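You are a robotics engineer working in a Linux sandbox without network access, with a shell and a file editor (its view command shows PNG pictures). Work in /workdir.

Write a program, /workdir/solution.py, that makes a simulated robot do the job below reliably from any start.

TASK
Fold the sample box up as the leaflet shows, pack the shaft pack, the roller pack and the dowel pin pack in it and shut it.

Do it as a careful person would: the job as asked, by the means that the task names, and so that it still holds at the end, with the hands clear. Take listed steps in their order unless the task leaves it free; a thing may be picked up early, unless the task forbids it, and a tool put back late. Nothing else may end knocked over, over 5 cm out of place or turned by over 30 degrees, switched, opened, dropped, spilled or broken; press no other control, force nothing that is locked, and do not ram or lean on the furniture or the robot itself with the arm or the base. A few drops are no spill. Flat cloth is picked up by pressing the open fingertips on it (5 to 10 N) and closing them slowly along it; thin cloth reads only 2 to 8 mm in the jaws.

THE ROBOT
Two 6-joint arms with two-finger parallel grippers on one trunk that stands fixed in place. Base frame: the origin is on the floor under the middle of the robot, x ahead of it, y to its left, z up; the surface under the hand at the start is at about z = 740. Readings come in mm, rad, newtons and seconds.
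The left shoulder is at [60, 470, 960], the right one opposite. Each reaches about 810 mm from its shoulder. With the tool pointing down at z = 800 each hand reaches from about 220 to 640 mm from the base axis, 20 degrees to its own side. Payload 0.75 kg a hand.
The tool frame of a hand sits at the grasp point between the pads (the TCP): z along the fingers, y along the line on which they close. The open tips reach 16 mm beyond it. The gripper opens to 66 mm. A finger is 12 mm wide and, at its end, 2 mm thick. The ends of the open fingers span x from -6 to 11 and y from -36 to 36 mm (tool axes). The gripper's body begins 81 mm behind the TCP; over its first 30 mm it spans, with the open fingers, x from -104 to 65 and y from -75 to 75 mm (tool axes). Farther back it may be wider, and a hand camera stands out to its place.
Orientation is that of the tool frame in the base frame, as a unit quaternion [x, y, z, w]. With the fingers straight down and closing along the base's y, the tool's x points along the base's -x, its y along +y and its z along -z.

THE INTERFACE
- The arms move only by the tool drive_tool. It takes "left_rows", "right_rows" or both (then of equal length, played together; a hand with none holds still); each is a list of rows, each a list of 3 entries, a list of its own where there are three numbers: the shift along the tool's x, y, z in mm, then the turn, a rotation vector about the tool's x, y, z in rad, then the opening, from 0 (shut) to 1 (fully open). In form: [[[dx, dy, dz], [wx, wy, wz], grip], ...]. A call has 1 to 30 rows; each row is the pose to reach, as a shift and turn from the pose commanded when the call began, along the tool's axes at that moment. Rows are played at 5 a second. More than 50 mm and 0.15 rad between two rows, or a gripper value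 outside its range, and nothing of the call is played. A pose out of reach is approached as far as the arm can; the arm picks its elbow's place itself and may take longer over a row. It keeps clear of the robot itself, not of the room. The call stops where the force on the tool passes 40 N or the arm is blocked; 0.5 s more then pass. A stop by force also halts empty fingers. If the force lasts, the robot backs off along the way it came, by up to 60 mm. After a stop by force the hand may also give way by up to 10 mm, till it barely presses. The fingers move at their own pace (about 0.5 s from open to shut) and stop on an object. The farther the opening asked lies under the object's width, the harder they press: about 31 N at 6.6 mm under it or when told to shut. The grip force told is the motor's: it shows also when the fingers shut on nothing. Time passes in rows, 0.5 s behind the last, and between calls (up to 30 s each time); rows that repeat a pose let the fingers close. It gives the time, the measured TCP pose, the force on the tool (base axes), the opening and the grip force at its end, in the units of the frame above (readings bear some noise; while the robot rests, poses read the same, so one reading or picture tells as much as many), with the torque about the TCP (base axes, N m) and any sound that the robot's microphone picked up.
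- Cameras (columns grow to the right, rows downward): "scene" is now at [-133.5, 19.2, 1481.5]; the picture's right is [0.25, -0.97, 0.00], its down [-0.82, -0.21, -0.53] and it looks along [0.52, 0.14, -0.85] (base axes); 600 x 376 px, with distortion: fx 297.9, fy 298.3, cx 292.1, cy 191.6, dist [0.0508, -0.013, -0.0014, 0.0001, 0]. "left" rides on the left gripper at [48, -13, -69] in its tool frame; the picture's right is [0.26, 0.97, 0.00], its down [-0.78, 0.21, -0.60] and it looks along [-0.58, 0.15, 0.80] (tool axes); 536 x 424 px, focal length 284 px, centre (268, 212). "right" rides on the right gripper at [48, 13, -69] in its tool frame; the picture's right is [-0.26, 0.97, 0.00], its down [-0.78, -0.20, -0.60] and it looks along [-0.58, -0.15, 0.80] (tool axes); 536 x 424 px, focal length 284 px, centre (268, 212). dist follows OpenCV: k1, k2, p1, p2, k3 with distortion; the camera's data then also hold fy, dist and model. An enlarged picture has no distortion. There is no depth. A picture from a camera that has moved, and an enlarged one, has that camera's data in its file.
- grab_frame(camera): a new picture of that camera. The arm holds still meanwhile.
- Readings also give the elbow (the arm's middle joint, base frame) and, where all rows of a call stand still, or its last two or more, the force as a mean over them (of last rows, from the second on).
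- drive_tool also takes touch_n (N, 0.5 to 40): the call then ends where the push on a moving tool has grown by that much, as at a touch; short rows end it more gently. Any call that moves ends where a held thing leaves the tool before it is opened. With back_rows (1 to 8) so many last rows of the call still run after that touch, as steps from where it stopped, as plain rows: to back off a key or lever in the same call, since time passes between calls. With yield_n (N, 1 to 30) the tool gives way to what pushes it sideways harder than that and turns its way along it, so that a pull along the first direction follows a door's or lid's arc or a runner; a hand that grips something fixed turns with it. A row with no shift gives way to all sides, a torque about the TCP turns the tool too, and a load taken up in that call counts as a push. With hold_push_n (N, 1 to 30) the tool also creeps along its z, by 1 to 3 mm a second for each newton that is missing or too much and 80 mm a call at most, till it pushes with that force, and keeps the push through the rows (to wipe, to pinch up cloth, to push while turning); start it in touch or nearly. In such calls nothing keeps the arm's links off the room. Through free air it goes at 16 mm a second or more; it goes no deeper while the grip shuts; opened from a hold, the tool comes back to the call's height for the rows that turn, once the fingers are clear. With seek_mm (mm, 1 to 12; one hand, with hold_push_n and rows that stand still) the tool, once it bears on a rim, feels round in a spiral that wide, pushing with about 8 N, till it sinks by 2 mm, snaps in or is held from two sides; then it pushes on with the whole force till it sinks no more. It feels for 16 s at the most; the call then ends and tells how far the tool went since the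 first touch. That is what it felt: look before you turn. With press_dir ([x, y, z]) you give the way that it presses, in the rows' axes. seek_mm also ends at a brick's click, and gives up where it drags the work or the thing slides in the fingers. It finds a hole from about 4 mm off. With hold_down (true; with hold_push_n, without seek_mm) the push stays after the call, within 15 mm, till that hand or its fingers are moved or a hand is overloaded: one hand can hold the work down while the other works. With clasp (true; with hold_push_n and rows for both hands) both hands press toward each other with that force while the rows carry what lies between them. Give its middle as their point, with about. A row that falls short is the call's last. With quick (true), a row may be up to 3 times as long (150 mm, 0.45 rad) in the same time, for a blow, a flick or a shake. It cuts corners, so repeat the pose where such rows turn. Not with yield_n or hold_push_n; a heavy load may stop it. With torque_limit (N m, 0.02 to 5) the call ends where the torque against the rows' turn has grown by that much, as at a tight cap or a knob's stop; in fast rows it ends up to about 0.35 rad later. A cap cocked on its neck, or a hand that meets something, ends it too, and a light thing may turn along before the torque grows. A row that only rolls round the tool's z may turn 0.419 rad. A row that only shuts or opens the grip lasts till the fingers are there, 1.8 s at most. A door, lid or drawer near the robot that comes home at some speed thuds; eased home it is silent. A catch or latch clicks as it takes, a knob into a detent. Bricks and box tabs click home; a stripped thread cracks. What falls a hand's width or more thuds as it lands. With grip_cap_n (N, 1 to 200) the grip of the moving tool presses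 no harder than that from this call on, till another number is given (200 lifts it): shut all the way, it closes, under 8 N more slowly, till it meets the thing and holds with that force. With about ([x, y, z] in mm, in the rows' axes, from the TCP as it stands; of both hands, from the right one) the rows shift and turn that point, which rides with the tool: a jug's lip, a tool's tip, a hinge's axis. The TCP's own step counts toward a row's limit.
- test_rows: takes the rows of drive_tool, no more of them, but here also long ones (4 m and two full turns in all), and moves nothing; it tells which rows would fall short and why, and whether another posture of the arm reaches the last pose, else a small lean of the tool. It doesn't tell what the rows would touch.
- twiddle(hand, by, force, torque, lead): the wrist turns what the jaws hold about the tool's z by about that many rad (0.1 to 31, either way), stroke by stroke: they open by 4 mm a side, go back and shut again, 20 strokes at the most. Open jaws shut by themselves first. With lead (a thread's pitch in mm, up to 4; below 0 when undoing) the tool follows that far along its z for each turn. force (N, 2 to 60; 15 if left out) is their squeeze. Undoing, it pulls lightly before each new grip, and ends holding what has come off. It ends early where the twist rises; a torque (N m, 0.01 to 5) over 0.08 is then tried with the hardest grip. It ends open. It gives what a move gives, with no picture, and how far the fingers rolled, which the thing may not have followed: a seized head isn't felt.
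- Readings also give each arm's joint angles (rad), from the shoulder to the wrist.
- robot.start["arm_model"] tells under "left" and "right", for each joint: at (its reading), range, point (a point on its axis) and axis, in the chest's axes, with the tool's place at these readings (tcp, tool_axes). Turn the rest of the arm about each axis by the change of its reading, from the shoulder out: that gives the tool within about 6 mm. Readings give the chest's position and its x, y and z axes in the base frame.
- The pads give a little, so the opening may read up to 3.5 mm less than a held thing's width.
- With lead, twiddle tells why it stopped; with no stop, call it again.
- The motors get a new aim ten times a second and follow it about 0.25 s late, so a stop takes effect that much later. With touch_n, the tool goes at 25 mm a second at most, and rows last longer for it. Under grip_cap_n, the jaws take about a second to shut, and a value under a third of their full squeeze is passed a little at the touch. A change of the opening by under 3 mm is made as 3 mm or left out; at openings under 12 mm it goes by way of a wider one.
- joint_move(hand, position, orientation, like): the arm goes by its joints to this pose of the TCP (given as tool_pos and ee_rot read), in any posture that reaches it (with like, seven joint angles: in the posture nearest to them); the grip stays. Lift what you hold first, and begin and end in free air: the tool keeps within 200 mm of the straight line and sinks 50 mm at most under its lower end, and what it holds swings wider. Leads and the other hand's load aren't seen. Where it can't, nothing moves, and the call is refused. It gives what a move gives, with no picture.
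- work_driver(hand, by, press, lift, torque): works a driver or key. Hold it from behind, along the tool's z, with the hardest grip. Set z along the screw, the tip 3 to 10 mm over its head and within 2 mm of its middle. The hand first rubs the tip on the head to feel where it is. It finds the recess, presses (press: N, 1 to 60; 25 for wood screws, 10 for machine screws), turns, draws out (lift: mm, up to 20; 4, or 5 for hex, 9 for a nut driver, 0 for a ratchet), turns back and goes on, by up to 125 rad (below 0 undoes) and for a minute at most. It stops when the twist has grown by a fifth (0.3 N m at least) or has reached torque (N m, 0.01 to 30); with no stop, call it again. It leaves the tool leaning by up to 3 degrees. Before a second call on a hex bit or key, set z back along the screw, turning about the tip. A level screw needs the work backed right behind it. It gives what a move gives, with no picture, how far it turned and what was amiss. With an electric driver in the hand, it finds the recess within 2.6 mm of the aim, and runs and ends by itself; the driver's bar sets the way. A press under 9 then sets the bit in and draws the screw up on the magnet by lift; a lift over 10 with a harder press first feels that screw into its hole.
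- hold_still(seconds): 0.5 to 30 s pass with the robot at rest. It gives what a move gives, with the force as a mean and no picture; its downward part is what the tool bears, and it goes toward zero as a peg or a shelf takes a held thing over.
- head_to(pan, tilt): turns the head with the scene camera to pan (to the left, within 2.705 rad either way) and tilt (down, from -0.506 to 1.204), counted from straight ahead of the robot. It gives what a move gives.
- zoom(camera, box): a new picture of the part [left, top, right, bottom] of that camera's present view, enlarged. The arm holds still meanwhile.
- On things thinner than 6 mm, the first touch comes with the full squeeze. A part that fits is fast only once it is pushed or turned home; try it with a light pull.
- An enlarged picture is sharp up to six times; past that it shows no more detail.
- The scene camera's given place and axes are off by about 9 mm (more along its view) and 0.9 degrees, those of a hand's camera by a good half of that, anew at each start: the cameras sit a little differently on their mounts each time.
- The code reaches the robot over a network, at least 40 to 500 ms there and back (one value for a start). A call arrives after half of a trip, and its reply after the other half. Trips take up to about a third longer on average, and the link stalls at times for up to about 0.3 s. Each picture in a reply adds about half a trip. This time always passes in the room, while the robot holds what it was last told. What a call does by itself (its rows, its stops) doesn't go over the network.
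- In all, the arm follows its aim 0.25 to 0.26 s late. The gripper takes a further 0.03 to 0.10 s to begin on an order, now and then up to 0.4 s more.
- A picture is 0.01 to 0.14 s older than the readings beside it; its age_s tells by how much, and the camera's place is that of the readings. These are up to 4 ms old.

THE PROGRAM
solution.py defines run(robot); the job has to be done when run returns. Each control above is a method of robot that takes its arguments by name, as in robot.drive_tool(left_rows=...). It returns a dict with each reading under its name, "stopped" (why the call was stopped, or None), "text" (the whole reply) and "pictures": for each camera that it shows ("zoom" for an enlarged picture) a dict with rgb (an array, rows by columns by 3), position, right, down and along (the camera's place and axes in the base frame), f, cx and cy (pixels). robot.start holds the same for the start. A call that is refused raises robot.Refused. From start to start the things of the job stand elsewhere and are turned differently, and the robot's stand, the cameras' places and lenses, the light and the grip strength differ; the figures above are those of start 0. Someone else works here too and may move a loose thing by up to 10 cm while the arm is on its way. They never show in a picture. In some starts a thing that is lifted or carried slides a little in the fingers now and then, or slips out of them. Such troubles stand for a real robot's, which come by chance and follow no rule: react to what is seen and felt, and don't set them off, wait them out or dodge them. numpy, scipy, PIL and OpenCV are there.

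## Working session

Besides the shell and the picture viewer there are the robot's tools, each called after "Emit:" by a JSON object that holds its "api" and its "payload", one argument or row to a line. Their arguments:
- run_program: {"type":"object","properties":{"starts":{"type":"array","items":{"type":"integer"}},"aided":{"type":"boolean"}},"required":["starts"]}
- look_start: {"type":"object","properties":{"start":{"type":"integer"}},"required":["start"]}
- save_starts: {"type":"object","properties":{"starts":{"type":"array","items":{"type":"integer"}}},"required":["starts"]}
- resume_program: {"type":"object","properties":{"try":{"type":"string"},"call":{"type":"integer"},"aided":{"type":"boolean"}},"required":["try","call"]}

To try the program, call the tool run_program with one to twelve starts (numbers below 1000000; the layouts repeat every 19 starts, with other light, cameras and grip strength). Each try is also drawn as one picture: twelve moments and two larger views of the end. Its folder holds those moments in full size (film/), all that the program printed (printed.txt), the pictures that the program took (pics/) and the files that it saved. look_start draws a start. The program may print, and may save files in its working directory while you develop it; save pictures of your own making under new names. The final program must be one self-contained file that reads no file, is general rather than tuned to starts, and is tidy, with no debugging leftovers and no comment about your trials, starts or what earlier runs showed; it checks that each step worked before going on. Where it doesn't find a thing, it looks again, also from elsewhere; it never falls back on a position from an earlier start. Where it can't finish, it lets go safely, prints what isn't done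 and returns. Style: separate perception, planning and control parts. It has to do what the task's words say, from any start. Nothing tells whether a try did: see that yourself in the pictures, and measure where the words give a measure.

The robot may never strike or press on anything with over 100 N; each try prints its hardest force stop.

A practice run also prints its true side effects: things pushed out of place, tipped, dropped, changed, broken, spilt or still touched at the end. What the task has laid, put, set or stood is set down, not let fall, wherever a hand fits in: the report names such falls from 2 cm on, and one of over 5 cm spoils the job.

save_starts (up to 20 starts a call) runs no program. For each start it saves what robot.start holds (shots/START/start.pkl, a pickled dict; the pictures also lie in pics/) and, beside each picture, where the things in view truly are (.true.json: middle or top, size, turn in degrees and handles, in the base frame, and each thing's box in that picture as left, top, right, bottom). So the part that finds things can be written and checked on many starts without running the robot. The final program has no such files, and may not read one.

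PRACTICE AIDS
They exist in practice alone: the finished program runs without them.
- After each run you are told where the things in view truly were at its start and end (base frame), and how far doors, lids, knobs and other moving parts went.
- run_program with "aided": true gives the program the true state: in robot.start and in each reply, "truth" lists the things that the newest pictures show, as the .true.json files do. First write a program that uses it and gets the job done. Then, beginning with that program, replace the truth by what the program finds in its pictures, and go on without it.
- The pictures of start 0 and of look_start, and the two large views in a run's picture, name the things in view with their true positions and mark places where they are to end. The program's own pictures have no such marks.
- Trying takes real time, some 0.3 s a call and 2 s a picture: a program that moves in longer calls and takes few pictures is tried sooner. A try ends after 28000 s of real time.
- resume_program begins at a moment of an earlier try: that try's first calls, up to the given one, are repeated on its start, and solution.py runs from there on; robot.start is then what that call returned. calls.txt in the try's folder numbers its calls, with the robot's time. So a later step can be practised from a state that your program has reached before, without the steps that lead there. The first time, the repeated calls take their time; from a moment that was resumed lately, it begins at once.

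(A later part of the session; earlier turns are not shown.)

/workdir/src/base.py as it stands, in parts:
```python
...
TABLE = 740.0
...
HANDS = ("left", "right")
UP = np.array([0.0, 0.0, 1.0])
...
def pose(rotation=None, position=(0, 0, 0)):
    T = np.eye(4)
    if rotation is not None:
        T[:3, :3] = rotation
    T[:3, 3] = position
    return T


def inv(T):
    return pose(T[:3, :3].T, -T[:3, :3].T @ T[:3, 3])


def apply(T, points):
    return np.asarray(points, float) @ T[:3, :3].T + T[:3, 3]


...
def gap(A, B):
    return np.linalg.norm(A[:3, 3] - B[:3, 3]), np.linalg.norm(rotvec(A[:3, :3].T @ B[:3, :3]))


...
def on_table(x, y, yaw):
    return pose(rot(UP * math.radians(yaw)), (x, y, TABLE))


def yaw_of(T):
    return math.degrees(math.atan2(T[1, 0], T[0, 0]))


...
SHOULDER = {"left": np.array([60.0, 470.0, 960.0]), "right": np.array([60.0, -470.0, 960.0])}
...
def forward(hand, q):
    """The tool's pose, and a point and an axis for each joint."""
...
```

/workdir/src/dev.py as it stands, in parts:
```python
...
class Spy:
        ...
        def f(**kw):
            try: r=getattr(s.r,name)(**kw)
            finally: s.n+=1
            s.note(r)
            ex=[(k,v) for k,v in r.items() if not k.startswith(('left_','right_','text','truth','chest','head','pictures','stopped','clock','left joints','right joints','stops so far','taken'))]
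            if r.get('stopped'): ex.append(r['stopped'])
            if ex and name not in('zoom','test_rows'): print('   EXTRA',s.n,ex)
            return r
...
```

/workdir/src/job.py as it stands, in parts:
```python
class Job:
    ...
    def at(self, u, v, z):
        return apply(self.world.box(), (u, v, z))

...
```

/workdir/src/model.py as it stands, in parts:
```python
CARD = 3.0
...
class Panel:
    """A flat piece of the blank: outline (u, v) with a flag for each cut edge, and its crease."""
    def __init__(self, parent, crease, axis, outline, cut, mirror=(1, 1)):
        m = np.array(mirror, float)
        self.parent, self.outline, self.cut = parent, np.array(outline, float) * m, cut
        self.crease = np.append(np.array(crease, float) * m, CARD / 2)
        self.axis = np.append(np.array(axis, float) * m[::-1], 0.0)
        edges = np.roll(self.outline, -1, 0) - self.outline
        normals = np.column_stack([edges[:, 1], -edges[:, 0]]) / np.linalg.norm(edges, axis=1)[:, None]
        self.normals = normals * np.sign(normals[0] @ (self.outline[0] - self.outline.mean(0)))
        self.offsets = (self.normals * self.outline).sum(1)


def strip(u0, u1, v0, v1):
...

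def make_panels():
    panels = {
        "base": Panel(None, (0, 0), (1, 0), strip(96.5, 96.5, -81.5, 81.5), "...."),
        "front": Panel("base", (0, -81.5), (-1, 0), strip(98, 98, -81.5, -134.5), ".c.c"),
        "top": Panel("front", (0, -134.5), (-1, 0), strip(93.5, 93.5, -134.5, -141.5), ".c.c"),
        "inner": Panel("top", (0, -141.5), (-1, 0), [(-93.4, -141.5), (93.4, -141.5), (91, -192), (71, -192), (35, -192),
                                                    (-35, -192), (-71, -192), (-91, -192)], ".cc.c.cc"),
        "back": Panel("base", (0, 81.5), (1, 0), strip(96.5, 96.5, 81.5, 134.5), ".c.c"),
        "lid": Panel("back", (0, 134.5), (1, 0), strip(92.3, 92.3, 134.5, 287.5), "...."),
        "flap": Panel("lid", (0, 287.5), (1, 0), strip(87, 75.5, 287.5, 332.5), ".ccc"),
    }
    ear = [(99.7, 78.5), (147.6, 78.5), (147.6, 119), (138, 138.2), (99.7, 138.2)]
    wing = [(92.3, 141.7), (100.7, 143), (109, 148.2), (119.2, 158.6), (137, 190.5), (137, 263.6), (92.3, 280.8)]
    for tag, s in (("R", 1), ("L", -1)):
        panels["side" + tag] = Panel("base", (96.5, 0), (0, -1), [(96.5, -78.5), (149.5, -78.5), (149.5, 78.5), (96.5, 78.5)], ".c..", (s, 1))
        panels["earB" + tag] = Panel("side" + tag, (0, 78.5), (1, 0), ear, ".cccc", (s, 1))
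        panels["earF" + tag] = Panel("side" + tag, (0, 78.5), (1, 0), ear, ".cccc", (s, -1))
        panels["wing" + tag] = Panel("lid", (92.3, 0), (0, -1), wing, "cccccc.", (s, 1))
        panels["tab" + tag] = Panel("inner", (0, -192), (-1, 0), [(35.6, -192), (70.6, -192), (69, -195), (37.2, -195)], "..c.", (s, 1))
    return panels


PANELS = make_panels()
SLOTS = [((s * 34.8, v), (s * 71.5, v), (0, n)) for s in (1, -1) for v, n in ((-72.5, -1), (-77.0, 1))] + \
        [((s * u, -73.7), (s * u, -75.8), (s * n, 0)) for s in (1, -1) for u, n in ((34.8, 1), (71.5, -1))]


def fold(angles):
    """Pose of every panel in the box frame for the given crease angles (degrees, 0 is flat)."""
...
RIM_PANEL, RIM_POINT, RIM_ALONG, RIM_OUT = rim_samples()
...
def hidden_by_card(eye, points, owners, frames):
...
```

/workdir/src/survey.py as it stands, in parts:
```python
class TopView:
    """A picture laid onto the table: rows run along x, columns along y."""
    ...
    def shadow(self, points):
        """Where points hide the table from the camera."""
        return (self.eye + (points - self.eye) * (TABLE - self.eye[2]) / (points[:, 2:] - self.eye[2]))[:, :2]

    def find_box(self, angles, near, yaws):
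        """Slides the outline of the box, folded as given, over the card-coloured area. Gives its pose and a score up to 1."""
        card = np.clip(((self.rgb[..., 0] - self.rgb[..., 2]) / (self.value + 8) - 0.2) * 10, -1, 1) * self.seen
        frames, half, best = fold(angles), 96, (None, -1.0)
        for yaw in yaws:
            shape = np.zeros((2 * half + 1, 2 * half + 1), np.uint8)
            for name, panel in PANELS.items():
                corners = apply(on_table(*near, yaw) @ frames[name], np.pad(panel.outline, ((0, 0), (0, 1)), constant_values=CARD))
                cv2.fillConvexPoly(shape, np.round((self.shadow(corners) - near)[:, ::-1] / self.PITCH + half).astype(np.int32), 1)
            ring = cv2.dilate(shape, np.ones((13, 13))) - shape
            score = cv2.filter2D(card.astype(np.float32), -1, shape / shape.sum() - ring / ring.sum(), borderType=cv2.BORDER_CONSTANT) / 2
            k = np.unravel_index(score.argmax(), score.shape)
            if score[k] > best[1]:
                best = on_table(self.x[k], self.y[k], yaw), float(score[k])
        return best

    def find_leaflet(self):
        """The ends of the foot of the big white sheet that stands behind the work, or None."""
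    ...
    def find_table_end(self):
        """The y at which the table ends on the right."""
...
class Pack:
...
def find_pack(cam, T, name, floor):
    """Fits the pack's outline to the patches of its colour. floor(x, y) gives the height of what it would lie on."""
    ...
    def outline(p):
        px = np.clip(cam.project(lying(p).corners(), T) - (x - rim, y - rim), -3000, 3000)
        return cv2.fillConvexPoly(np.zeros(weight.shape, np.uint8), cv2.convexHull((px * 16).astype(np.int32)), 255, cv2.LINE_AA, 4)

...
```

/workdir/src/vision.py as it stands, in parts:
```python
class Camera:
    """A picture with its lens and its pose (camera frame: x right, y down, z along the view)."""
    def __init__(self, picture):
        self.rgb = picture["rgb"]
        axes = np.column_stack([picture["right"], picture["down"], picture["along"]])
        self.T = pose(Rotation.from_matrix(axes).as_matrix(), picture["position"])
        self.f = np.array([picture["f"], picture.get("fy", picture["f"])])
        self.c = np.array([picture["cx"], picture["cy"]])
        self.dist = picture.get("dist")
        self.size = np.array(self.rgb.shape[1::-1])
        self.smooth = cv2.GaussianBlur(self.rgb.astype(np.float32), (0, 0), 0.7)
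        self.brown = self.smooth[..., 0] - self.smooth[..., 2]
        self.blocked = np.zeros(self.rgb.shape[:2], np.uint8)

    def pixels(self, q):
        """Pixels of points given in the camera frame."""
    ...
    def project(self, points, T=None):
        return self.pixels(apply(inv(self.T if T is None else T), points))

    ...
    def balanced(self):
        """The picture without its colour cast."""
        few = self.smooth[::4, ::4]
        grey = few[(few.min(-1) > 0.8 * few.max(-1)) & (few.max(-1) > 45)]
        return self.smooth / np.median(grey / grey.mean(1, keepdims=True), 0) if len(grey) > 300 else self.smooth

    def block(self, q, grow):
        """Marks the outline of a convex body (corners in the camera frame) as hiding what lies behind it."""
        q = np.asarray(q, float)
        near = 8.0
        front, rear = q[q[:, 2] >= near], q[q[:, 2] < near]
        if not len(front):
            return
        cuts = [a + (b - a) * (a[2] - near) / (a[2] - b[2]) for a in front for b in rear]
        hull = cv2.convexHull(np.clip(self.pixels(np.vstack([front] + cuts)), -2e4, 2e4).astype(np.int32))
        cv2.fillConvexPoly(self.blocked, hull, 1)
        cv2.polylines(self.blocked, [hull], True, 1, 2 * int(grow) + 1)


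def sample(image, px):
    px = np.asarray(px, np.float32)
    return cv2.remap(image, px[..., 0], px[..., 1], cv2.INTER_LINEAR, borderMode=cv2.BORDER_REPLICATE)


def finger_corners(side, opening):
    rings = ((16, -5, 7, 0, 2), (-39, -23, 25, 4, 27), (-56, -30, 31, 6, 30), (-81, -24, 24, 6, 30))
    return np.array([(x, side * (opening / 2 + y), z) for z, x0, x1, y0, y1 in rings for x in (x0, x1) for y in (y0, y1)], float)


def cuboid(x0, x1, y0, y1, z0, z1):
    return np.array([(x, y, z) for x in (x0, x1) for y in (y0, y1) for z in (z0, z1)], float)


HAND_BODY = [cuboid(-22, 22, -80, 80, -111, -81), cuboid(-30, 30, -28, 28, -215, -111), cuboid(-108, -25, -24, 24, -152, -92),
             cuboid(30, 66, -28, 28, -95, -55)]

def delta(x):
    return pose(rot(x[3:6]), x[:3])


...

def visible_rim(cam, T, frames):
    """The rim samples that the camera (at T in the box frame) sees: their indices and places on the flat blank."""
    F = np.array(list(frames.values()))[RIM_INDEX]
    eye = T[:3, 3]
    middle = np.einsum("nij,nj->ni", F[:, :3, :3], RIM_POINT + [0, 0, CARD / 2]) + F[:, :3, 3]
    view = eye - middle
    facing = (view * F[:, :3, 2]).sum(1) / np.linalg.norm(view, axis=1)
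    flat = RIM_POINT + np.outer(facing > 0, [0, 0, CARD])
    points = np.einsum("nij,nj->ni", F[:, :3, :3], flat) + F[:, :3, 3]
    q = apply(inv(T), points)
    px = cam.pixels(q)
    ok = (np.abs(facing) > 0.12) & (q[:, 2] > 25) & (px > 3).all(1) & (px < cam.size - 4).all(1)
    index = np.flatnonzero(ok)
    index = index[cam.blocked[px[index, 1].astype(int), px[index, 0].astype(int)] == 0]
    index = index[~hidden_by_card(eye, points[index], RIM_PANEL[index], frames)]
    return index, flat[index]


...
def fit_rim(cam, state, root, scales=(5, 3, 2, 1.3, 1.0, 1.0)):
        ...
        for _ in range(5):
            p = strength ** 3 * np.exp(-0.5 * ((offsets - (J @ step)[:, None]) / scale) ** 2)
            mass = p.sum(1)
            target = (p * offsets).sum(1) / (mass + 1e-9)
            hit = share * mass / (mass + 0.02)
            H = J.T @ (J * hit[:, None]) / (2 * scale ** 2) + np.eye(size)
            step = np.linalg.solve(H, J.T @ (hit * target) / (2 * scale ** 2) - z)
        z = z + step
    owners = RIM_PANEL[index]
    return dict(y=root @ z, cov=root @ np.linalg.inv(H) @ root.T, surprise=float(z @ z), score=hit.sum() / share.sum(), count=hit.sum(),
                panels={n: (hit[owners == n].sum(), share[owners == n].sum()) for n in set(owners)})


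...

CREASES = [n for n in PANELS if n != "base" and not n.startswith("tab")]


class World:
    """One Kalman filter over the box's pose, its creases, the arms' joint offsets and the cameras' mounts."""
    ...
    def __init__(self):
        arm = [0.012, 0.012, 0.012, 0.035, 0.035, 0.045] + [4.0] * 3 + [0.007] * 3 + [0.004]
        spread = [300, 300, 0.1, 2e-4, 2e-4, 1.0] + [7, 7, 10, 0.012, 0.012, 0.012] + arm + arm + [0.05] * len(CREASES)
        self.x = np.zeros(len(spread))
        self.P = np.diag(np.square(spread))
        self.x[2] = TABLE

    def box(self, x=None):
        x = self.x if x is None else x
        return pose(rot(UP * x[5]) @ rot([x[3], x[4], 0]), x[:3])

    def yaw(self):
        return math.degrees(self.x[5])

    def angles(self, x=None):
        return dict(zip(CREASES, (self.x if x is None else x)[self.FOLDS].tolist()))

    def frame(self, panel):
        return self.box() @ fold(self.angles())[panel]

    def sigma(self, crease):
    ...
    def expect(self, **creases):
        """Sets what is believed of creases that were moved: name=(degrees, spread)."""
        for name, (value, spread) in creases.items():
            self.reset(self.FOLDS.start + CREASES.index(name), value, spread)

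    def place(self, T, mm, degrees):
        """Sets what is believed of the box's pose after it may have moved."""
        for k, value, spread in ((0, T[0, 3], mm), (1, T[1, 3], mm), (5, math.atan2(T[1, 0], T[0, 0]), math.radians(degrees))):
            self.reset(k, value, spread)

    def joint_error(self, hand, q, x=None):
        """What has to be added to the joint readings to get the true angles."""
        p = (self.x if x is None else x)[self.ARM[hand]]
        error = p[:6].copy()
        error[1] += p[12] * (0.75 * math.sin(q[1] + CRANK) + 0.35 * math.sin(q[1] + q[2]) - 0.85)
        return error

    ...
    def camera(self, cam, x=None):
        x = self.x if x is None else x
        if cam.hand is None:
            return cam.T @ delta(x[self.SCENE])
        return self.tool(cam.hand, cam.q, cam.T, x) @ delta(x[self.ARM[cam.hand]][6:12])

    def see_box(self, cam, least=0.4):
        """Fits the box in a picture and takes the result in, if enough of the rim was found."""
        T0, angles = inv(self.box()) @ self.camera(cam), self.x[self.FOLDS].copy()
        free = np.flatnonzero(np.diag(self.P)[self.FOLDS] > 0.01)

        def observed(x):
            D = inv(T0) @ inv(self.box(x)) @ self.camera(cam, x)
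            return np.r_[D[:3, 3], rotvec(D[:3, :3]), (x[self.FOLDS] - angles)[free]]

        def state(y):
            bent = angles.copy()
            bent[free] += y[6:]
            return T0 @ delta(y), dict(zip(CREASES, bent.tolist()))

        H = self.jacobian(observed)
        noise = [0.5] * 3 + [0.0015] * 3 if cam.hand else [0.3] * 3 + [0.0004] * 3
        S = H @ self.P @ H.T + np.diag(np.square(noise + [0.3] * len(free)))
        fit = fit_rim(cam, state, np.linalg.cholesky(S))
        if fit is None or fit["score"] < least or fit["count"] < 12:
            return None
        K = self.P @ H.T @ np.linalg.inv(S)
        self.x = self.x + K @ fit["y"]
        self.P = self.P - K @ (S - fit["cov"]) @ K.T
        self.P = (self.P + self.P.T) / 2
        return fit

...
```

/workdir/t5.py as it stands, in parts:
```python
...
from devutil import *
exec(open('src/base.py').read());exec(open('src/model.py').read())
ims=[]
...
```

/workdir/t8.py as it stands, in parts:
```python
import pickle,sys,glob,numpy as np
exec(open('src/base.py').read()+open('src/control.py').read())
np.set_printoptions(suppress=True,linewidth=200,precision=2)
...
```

```bash
cd /workdir
python3 - <<'EOF'
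import re
s=open('src/model.py').read()
s=s.replace('"base": Panel(None, (0, 0), (1, 0),','"base": Panel(None, (0, 81.5), (-1, 0),').replace('"back": Panel("base",','"back": Panel(None,')
s=s.replace('''        self.offsets = (self.normals * self.outline).sum(1)
''','''        self.offsets = (self.normals * self.outline).sum(1)
        self.corners = np.array([(u, v, z) for z in (0, CARD) for u, v in self.outline])
''')
s=s.replace('''def make_panels():
''','''def make_panels():
    """The box frame has u toward the right side and v toward the lid. Tray and back wall turn about their common crease."""
''')
s=s.replace('''PANELS = make_panels()
''','''PANELS = make_panels()
CREASES = [name for name in PANELS if not name.startswith("tab")]
EARS = [name for name in PANELS if name.startswith("ear")]
''')
s+='''

def card_distance(points, angles):
    """Distance of the nearest of these points (box frame) from the card."""
    least = np.inf
    for name, frame in fold(angles).items():
        p, q = PANELS[name], apply(inv(frame), points)
        beside, above = (q[:, :2] @ p.normals.T - p.offsets).max(1), np.abs(q[:, 2] - CARD / 2) - CARD / 2
        least = min(least, np.hypot(np.maximum(beside, 0), np.maximum(above, 0)).min())
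    return least
'''
open('src/model.py','w').write(s)

s=open('src/vision.py').read()
a,b=s.index('    def block(self'),s.index('def sample(')
s=s[:a]+'''    def outline(self, q):
        """The outline in the picture of a convex body, its corners given in the camera frame."""
        near = 8.0
        front, rear = q[q[:, 2] >= near], q[q[:, 2] < near]
        if not len(front):
            return np.full((3, 1, 2), -100, np.int32)
        cuts = [a + (b - a) * (a[2] - near) / (a[2] - b[2]) for a in front for b in rear]
        return cv2.convexHull(np.clip(np.round(self.pixels(np.vstack([front] + cuts))), -2e4, 2e4).astype(np.int32))

    def block(self, q, grow):
        """Marks a convex body as hiding what lies behind it."""
        hull = self.outline(q)
        cv2.fillConvexPoly(self.blocked, hull, 1)
        cv2.polylines(self.blocked, [hull], True, 1, 2 * int(grow) + 1)

    def open_at(self, px):
        """Which of these pixels lie in the picture with nothing in the way."""
        return (px > 3).all(-1) & (px < self.size - 4).all(-1) & (sample(self.blocked, np.atleast_2d(px)[None])[0] == 0)


'''+s[b:]
a,b=s.index('def finger_corners'),s.index('def delta')
hand=s[a:b];s=s[:a]+s[b:]
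open('src/base.py','a').write('\n\n'+hand.rstrip()+'\n')
s=s.replace('''def visible_rim(''','''def card_colour(rgb):
    """1 where a pixel has the card's colour, -1 where it is grey."""
    return np.clip(((rgb[..., 0] - rgb[..., 2]) / (rgb.max(-1) + 8) - 0.2) * 10, -1, 1)


def silhouette(cam, T, frames):
    """The pixels that the card covers, seen by the camera at T in the box frame."""
    mask, to_camera = np.zeros_like(cam.blocked), inv(T)
    for name, frame in frames.items():
        cv2.fillConvexPoly(mask, cam.outline(apply(to_camera @ frame, PANELS[name].corners)), 1)
    return mask


def rim_contrast(cam, T, frames, panel):
    """Mean contrast across a panel's cut edges, where the camera would see them. It shows card against card as well."""
    own = RIM_PANEL == panel
    points = apply(frames[panel], RIM_POINT[own] + UP * CARD / 2)
    px = cam.project(points, T)
    along = cam.project(points + RIM_ALONG[own] @ frames[panel][:3, :3].T, T) - px
    length = np.linalg.norm(along, axis=1, keepdims=True) + 1e-9
    scale = cam.f[0] / np.maximum(apply(inv(T), points)[:, 2:], 25)
    across = along[:, ::-1] * [1, -1] / length * scale
    profile = sample(cam.smooth[..., 0], px[:, None] + np.linspace(-3, 3, 13)[:, None] * across[:, None]) + 12
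    weight = (length / scale)[:, 0] * cam.open_at(px) * ~hidden_by_card(T[:3, 3], points, RIM_PANEL[own], frames)
    return float(np.minimum(1 - profile.min(1) / profile.max(1), 0.35) @ weight / (weight.sum() + 2))


def visible_rim(''')
a,b=s.index('    q = apply(inv(T), points)\n    px = cam.pixels(q)'),s.index('    return index, flat[index]')
s=s[:a]+'''    q = apply(inv(T), points)
    beyond = cam.project(points + 4 * np.einsum("nij,nj->ni", F[:, :3, :3], RIM_OUT), T)
    bare = (sample(silhouette(cam, T, frames), beyond[None])[0] == 0) | (RIM_PANEL == "base")
    index = np.flatnonzero((np.abs(facing) > 0.12) & (q[:, 2] > 25) & cam.open_at(cam.pixels(q)) & bare)
    index = index[~hidden_by_card(eye, points[index], RIM_PANEL[index], frames)]
'''+s[b:]
s=s.replace('"""The rim samples that the camera (at T in the box frame) sees: their indices','"""The rim samples that the camera (at T in the box frame) sees against the table: their indices')
s=s.replace('''    owners = RIM_PANEL[index]
    return dict(y=root @ z, cov=root @ np.linalg.inv(H) @ root.T, surprise=float(z @ z), score=hit.sum() / share.sum(), count=hit.sum(),
                panels={n: (hit[owners == n].sum(), share[owners == n].sum()) for n in set(owners)})
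''','''    return dict(y=root @ z, cov=root @ np.linalg.inv(H) @ root.T, surprise=float(z @ z), score=hit.sum() / share.sum(), count=hit.sum())
''')
s=s.replace('CREASES = [n for n in PANELS if n != "base" and not n.startswith("tab")]\n\n\n','')
s=s.replace('''        self.x[2] = TABLE

''','''        self.x[2] = TABLE
        self.packs, self.leaflet, self.table_end = {}, None, None

''')
s=s.replace('''    def frame(self, panel):
        return self.box() @ fold(self.angles())[panel]
''','''    def at(self, u, v, z=0.0):
        return apply(self.box(), (u, v, z))

    def floor(self, x, y):
        """Height of what lies flat at a place: the card, or else the table."""
        spot = apply(inv(self.box()), [(x, y, TABLE + CARD / 2)])
        return TABLE + CARD * (card_distance(spot, self.angles()) < 1)

    def angle(self, crease):
        return self.angles()[crease]
''')
s=s.replace('''    def yaw(self):
        return math.degrees(self.x[5])

''','')
s=s.replace('''    def joint_error(''','''    def nudge(self, mm=2.0, degrees=1.0):
        self.place(self.box(), mm, degrees)

    def joint_error(''')
s=s.replace('''    def see_box(self, cam, least=0.4):''','''    def likeliest(self, cam, crease, candidates, by_outline=False):
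        """The candidate angle at which a panel's edges show best, or at which the whole box covers the card's colour best."""
        T, angles = inv(self.box()) @ self.camera(cam), self.angles()
        shapes = [fold({**angles, crease: a}) for a in candidates]
        if by_outline:
            card = card_colour(cam.balanced()) * (cam.blocked == 0)
            scores = [card[silhouette(cam, T, frames) > 0].sum() for frames in shapes]
        else:
            scores = [rim_contrast(cam, T, frames, crease) for frames in shapes]
        return float(candidates[int(np.argmax(scores))])

    def see_box(self, cam):''')
s=s.replace('fit["score"] < least or fit["count"] < 12','fit["score"] < 0.5 or fit["count"] < 12')
open('src/vision.py','w').write(s)
s=open('src/survey.py').read()
s=s.replace('''card = np.clip(((self.rgb[..., 0] - self.rgb[..., 2]) / (self.value + 8) - 0.2) * 10, -1, 1) * self.seen''','card = card_colour(self.rgb) * self.seen')
s=s.replace('''                corners = apply(on_table(*near, yaw) @ frames[name], np.pad(panel.outline, ((0, 0), (0, 1)), constant_values=CARD))
                cv2.fillConvexPoly(shape, np.round((self.shadow(corners) - near)[:, ::-1] / self.PITCH + half).astype(np.int32), 1)
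''','''                spots = self.shadow(apply(on_table(*near, yaw) @ frames[name], panel.corners)) - near
                cv2.fillConvexPoly(shape, cv2.convexHull(np.round(spots[:, ::-1] / self.PITCH + half).astype(np.int32)), 1)
''')
open('src/survey.py','w').write(s)
EOF
cat > src/eyes.py <<'EOF'


class Eyes:
    """Takes pictures and brings the world up to date with them."""

    PACK_AREAS = (cuboid(200, 640, -400, 130, TABLE, TABLE), cuboid(200, 700, -600, -130, TABLE, TABLE), cuboid(200, 700, -150, 350, TABLE, TABLE))

    def __init__(self, robot, world, control):
        self.robot, self.world, self.control, self.scene = robot, world, control, None

    def picture(self, name, box=None):
        """A new picture, with the parts that the robot itself hides marked."""
        reply = self.robot.zoom(camera=name, box=box) if box else self.robot.grab_frame(camera=name)
        cam = Camera(reply["pictures"]["zoom" if box else name])
        if name in HANDS:
            cam.hand, cam.q = name, self.control.arms[name].q.copy()
        to_camera = inv(self.world.camera(cam))
        for hand, arm in self.control.arms.items():
            tool = to_camera @ self.control.tool(hand)
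            grow = cam.f[0] * (0.035 if hand == name else 0.012)
            for side in (1, -1):
                cam.block(apply(tool, finger_corners(side, arm.width)), grow)
            if hand != name:
                for body in HAND_BODY:
                    cam.block(apply(tool, body), grow)
                elbow, wrist = forward(hand, arm.q)[1][2:4]
                for link in ((SHOULDER[hand], elbow), (elbow, wrist)):
                    cam.block(apply(to_camera, np.vstack([end + cuboid(-32, 32, -32, 32, -32, 32) for end in link])), grow)
        if name == "scene":
            cam.block(apply(to_camera, TRUNK_PLATE), 3)
        return cam

    def overview(self):
        self.scene = self.picture("scene")
        return TopView(self.scene, self.world.camera(self.scene))

    def close_up(self, points):
        """An enlarged scene picture that takes in these points."""
        px, size = self.scene.project(points, self.world.camera(self.scene)), self.scene.size
        half = size / 2 * np.clip(((px.max(0) - px.min(0) + 16) / size).max(), 0.2, 1.0)
        middle = np.clip((px.max(0) + px.min(0)) / 2, half, size - half)
        return self.picture("scene", [int(c) for c in (*(middle - half), *(middle + half))])

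    def box_picture(self, name):
        if name in HANDS:
            return self.picture(name)
        frames = fold(self.world.angles())
        return self.close_up(np.vstack([apply(self.world.box() @ frames[n], p.corners) for n, p in PANELS.items()]))

    def see_box(self, name, **doubts):
        """Fits the box in a new picture. doubts gives, for creases that may stand anywhere, the angles to try first."""
        W, cam = self.world, self.box_picture(name)
        before = W.x.copy(), W.P.copy()
        for crease, candidates in doubts.items():
            W.expect(**{crease: (W.likeliest(cam, crease, candidates), 5)})
        if W.see_box(cam):
            return True
        W.x, W.P = before
        return False

    def find_box(self, spread=40):
        """Looks for the box all over the table, turned by up to spread degrees from where it was thought to be."""
        W, known = self.world, self.world.box()
        near = known[:2, 3] if known[0, 3] > 0 else np.array([400.0, 0.0])
        found, score = self.overview().find_box(W.angles(), near, yaw_of(known) + np.arange(-spread, spread, 2.5))
        if score < 0.3:
            return False
        mm, angle = gap(found, known)
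        if mm > 12 or angle > 0.09:
            W.place(found, 14, 3)
        return self.see_box("scene")

    def see_room(self):
        view = self.overview()
        self.world.leaflet, self.world.table_end = view.find_leaflet(), view.find_table_end()

    def note_pack(self, cam, name):
        """Looks for a pack in a picture. Walls of the box that stand before its last known place may hide part of it."""
        W, blocked = self.world, cam.blocked.copy()
        T, known = W.camera(cam), W.packs.get(name)
        for panel, frame in fold(W.angles()).items():
            frame = W.box() @ frame
            if known and abs(frame[2, 2]) < 0.7 and apply(inv(frame), [T[:3, 3], known.pose[:3, 3]])[:, 2].prod() < 0:
                cam.block(apply(inv(T) @ frame, PANELS[panel].corners), 2)
        pack = find_pack(cam, T, name, W.floor)
        cam.blocked = blocked
        if pack and pack.seen > 0.25:
            W.packs[name] = pack
            return pack
        return None

    def see_packs(self, names):
        """Looks for packs with the scene camera; gives those that it didn't find."""
        for area in self.PACK_AREAS:
            if names:
                cam = self.close_up(area)
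                names = [name for name in names if not self.note_pack(cam, name)]
        return names
EOF
python3 - <<'EOF'
s=open('/workdir/src/vision.py').read()
s=s.replace('''        self.rgb = picture["rgb"]
''','''        self.rgb, self.hand, self.q = picture["rgb"], None, None
''')
open('/workdir/src/vision.py','w').write(s)
open('/workdir/src/base.py','a').write('TRUNK_PLATE = cuboid(-60, 142, -600, 600, 890, 915)\n')
EOF
tail -22 src/base.py
```

```text
def margin(hand, T):
    """Smallest distance of any joint from its end (rad); negative where the pose can't be had."""
    q = joints_for(hand, T)
    if q is None:
        return -1.0
    return float(min((q - LIMITS[:, 0]).min(), (LIMITS[:, 1] - q).min(), q[2] - CRANK - 0.15))


def finger_corners(side, opening):
    rings = ((16, -5, 7, 0, 2), (-39, -23, 25, 4, 27), (-56, -30, 31, 6, 30), (-81, -24, 24, 6, 30))
    return np.array([(x, side * (opening / 2 + y), z) for z, x0, x1, y0, y1 in rings for x in (x0, x1) for y in (y0, y1)], float)


def cuboid(x0, x1, y0, y1, z0, z1):
    return np.array([(x, y, z) for x in (x0, x1) for y in (y0, y1) for z in (z0, z1)], float)


HAND_BODY = [cuboid(-22, 22, -80, 80, -111, -81), cuboid(-30, 30, -28, 28, -215, -111), cuboid(-108, -25, -24, 24, -152, -92),
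             cuboid(30, 66, -28, 28, -95, -55)]
TRUNK_PLATE = cuboid(-60, 142, -600, 600, 890, 915)
```

```bash
cd /workdir && ls && wc -l src/*.py bak/src/*.py bak/exp.py && cat mk && cat dr && cat lg
```

```text
__pycache__
bak
blank_rect.png
cal14.pkl
cal7.pkl
devdraw.py
devutil.py
dr
dry.py
exp.py
exp_data.py
exp_head.py
exp_lift.py
exp_old18.py
exp_sides.py
geo.py
lg
m.png
mk
mont.py
pics
runs
shots
solution.py
src
start0
t1.py
t10.py
t11.py
t2.py
t3.py
t4.py
t5.py
t6.py
t7.py
t8.py
t9.py
   149 src/base.py
   184 src/control.py
    82 src/dev.py
    98 src/eyes.py
   276 src/job.py
   104 src/model.py
   212 src/plan.py
   134 src/survey.py
   309 src/vision.py
   126 bak/src/base.py
   184 bak/src/control.py
    82 bak/src/dev.py
    48 bak/src/eyes.py
   276 bak/src/job.py
    90 bak/src/model.py
   216 bak/src/plan.py
   261 bak/src/vision.py
   106 bak/exp.py
  2937 total
#!/usr/bin/env python3
"""mk exp.py [run-number stage]: builds solution.py (with a checkpoint embedded for resume_program)"""
import sys,glob,base64,zlib,pickle,subprocess,os
os.chdir('/workdir')
blob=None
if len(sys.argv)>2:
    f=glob.glob(f'runs/{int(sys.argv[2]):03d}_*/ck_{sys.argv[3]}.pkl'); f=[x for x in f if len(sys.argv)<5 or f'start{sys.argv[4]}/' in x][0]
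    raw=open(f,'rb').read(); blob=base64.b64encode(zlib.compress(raw)).decode(); print('resume',os.path.dirname(f),'call',pickle.loads(raw)['n'])
parts=['base','model','vision','survey','control','eyes','plan','job','dev']
src=''.join(open(f'src/{p}.py').read() for p in parts if os.path.exists(f'src/{p}.py'))+f'RESUME={blob!r}\n'+open(sys.argv[1]).read()
open('solution.py','w').write(src); compile(src,'solution.py','exec'); subprocess.run('date')
#!/bin/bash
cd /workdir; python3 dry.py "$@" | grep -v "^[a-z_0-9]*:[0-9]* go [a-z+]* {\('fing-[a-zA-Z]*': -\?[0-9],\? \?\)*}"
#!/bin/bash
# lg RUN [terse]: prints a run's log; terse drops the tray's creases
f=$(ls -d /workdir/runs/$(printf %03d $1)_*start${3}* | head -1)
if [ "$2" = t ]; then cut -c1-420 $f/log.txt | sed -E 's/(inner|ear[BF][LR]|side[LR]|front)=[-0-9~]+ ?//g'; else cut -c1-330 $f/log.txt; fi
```

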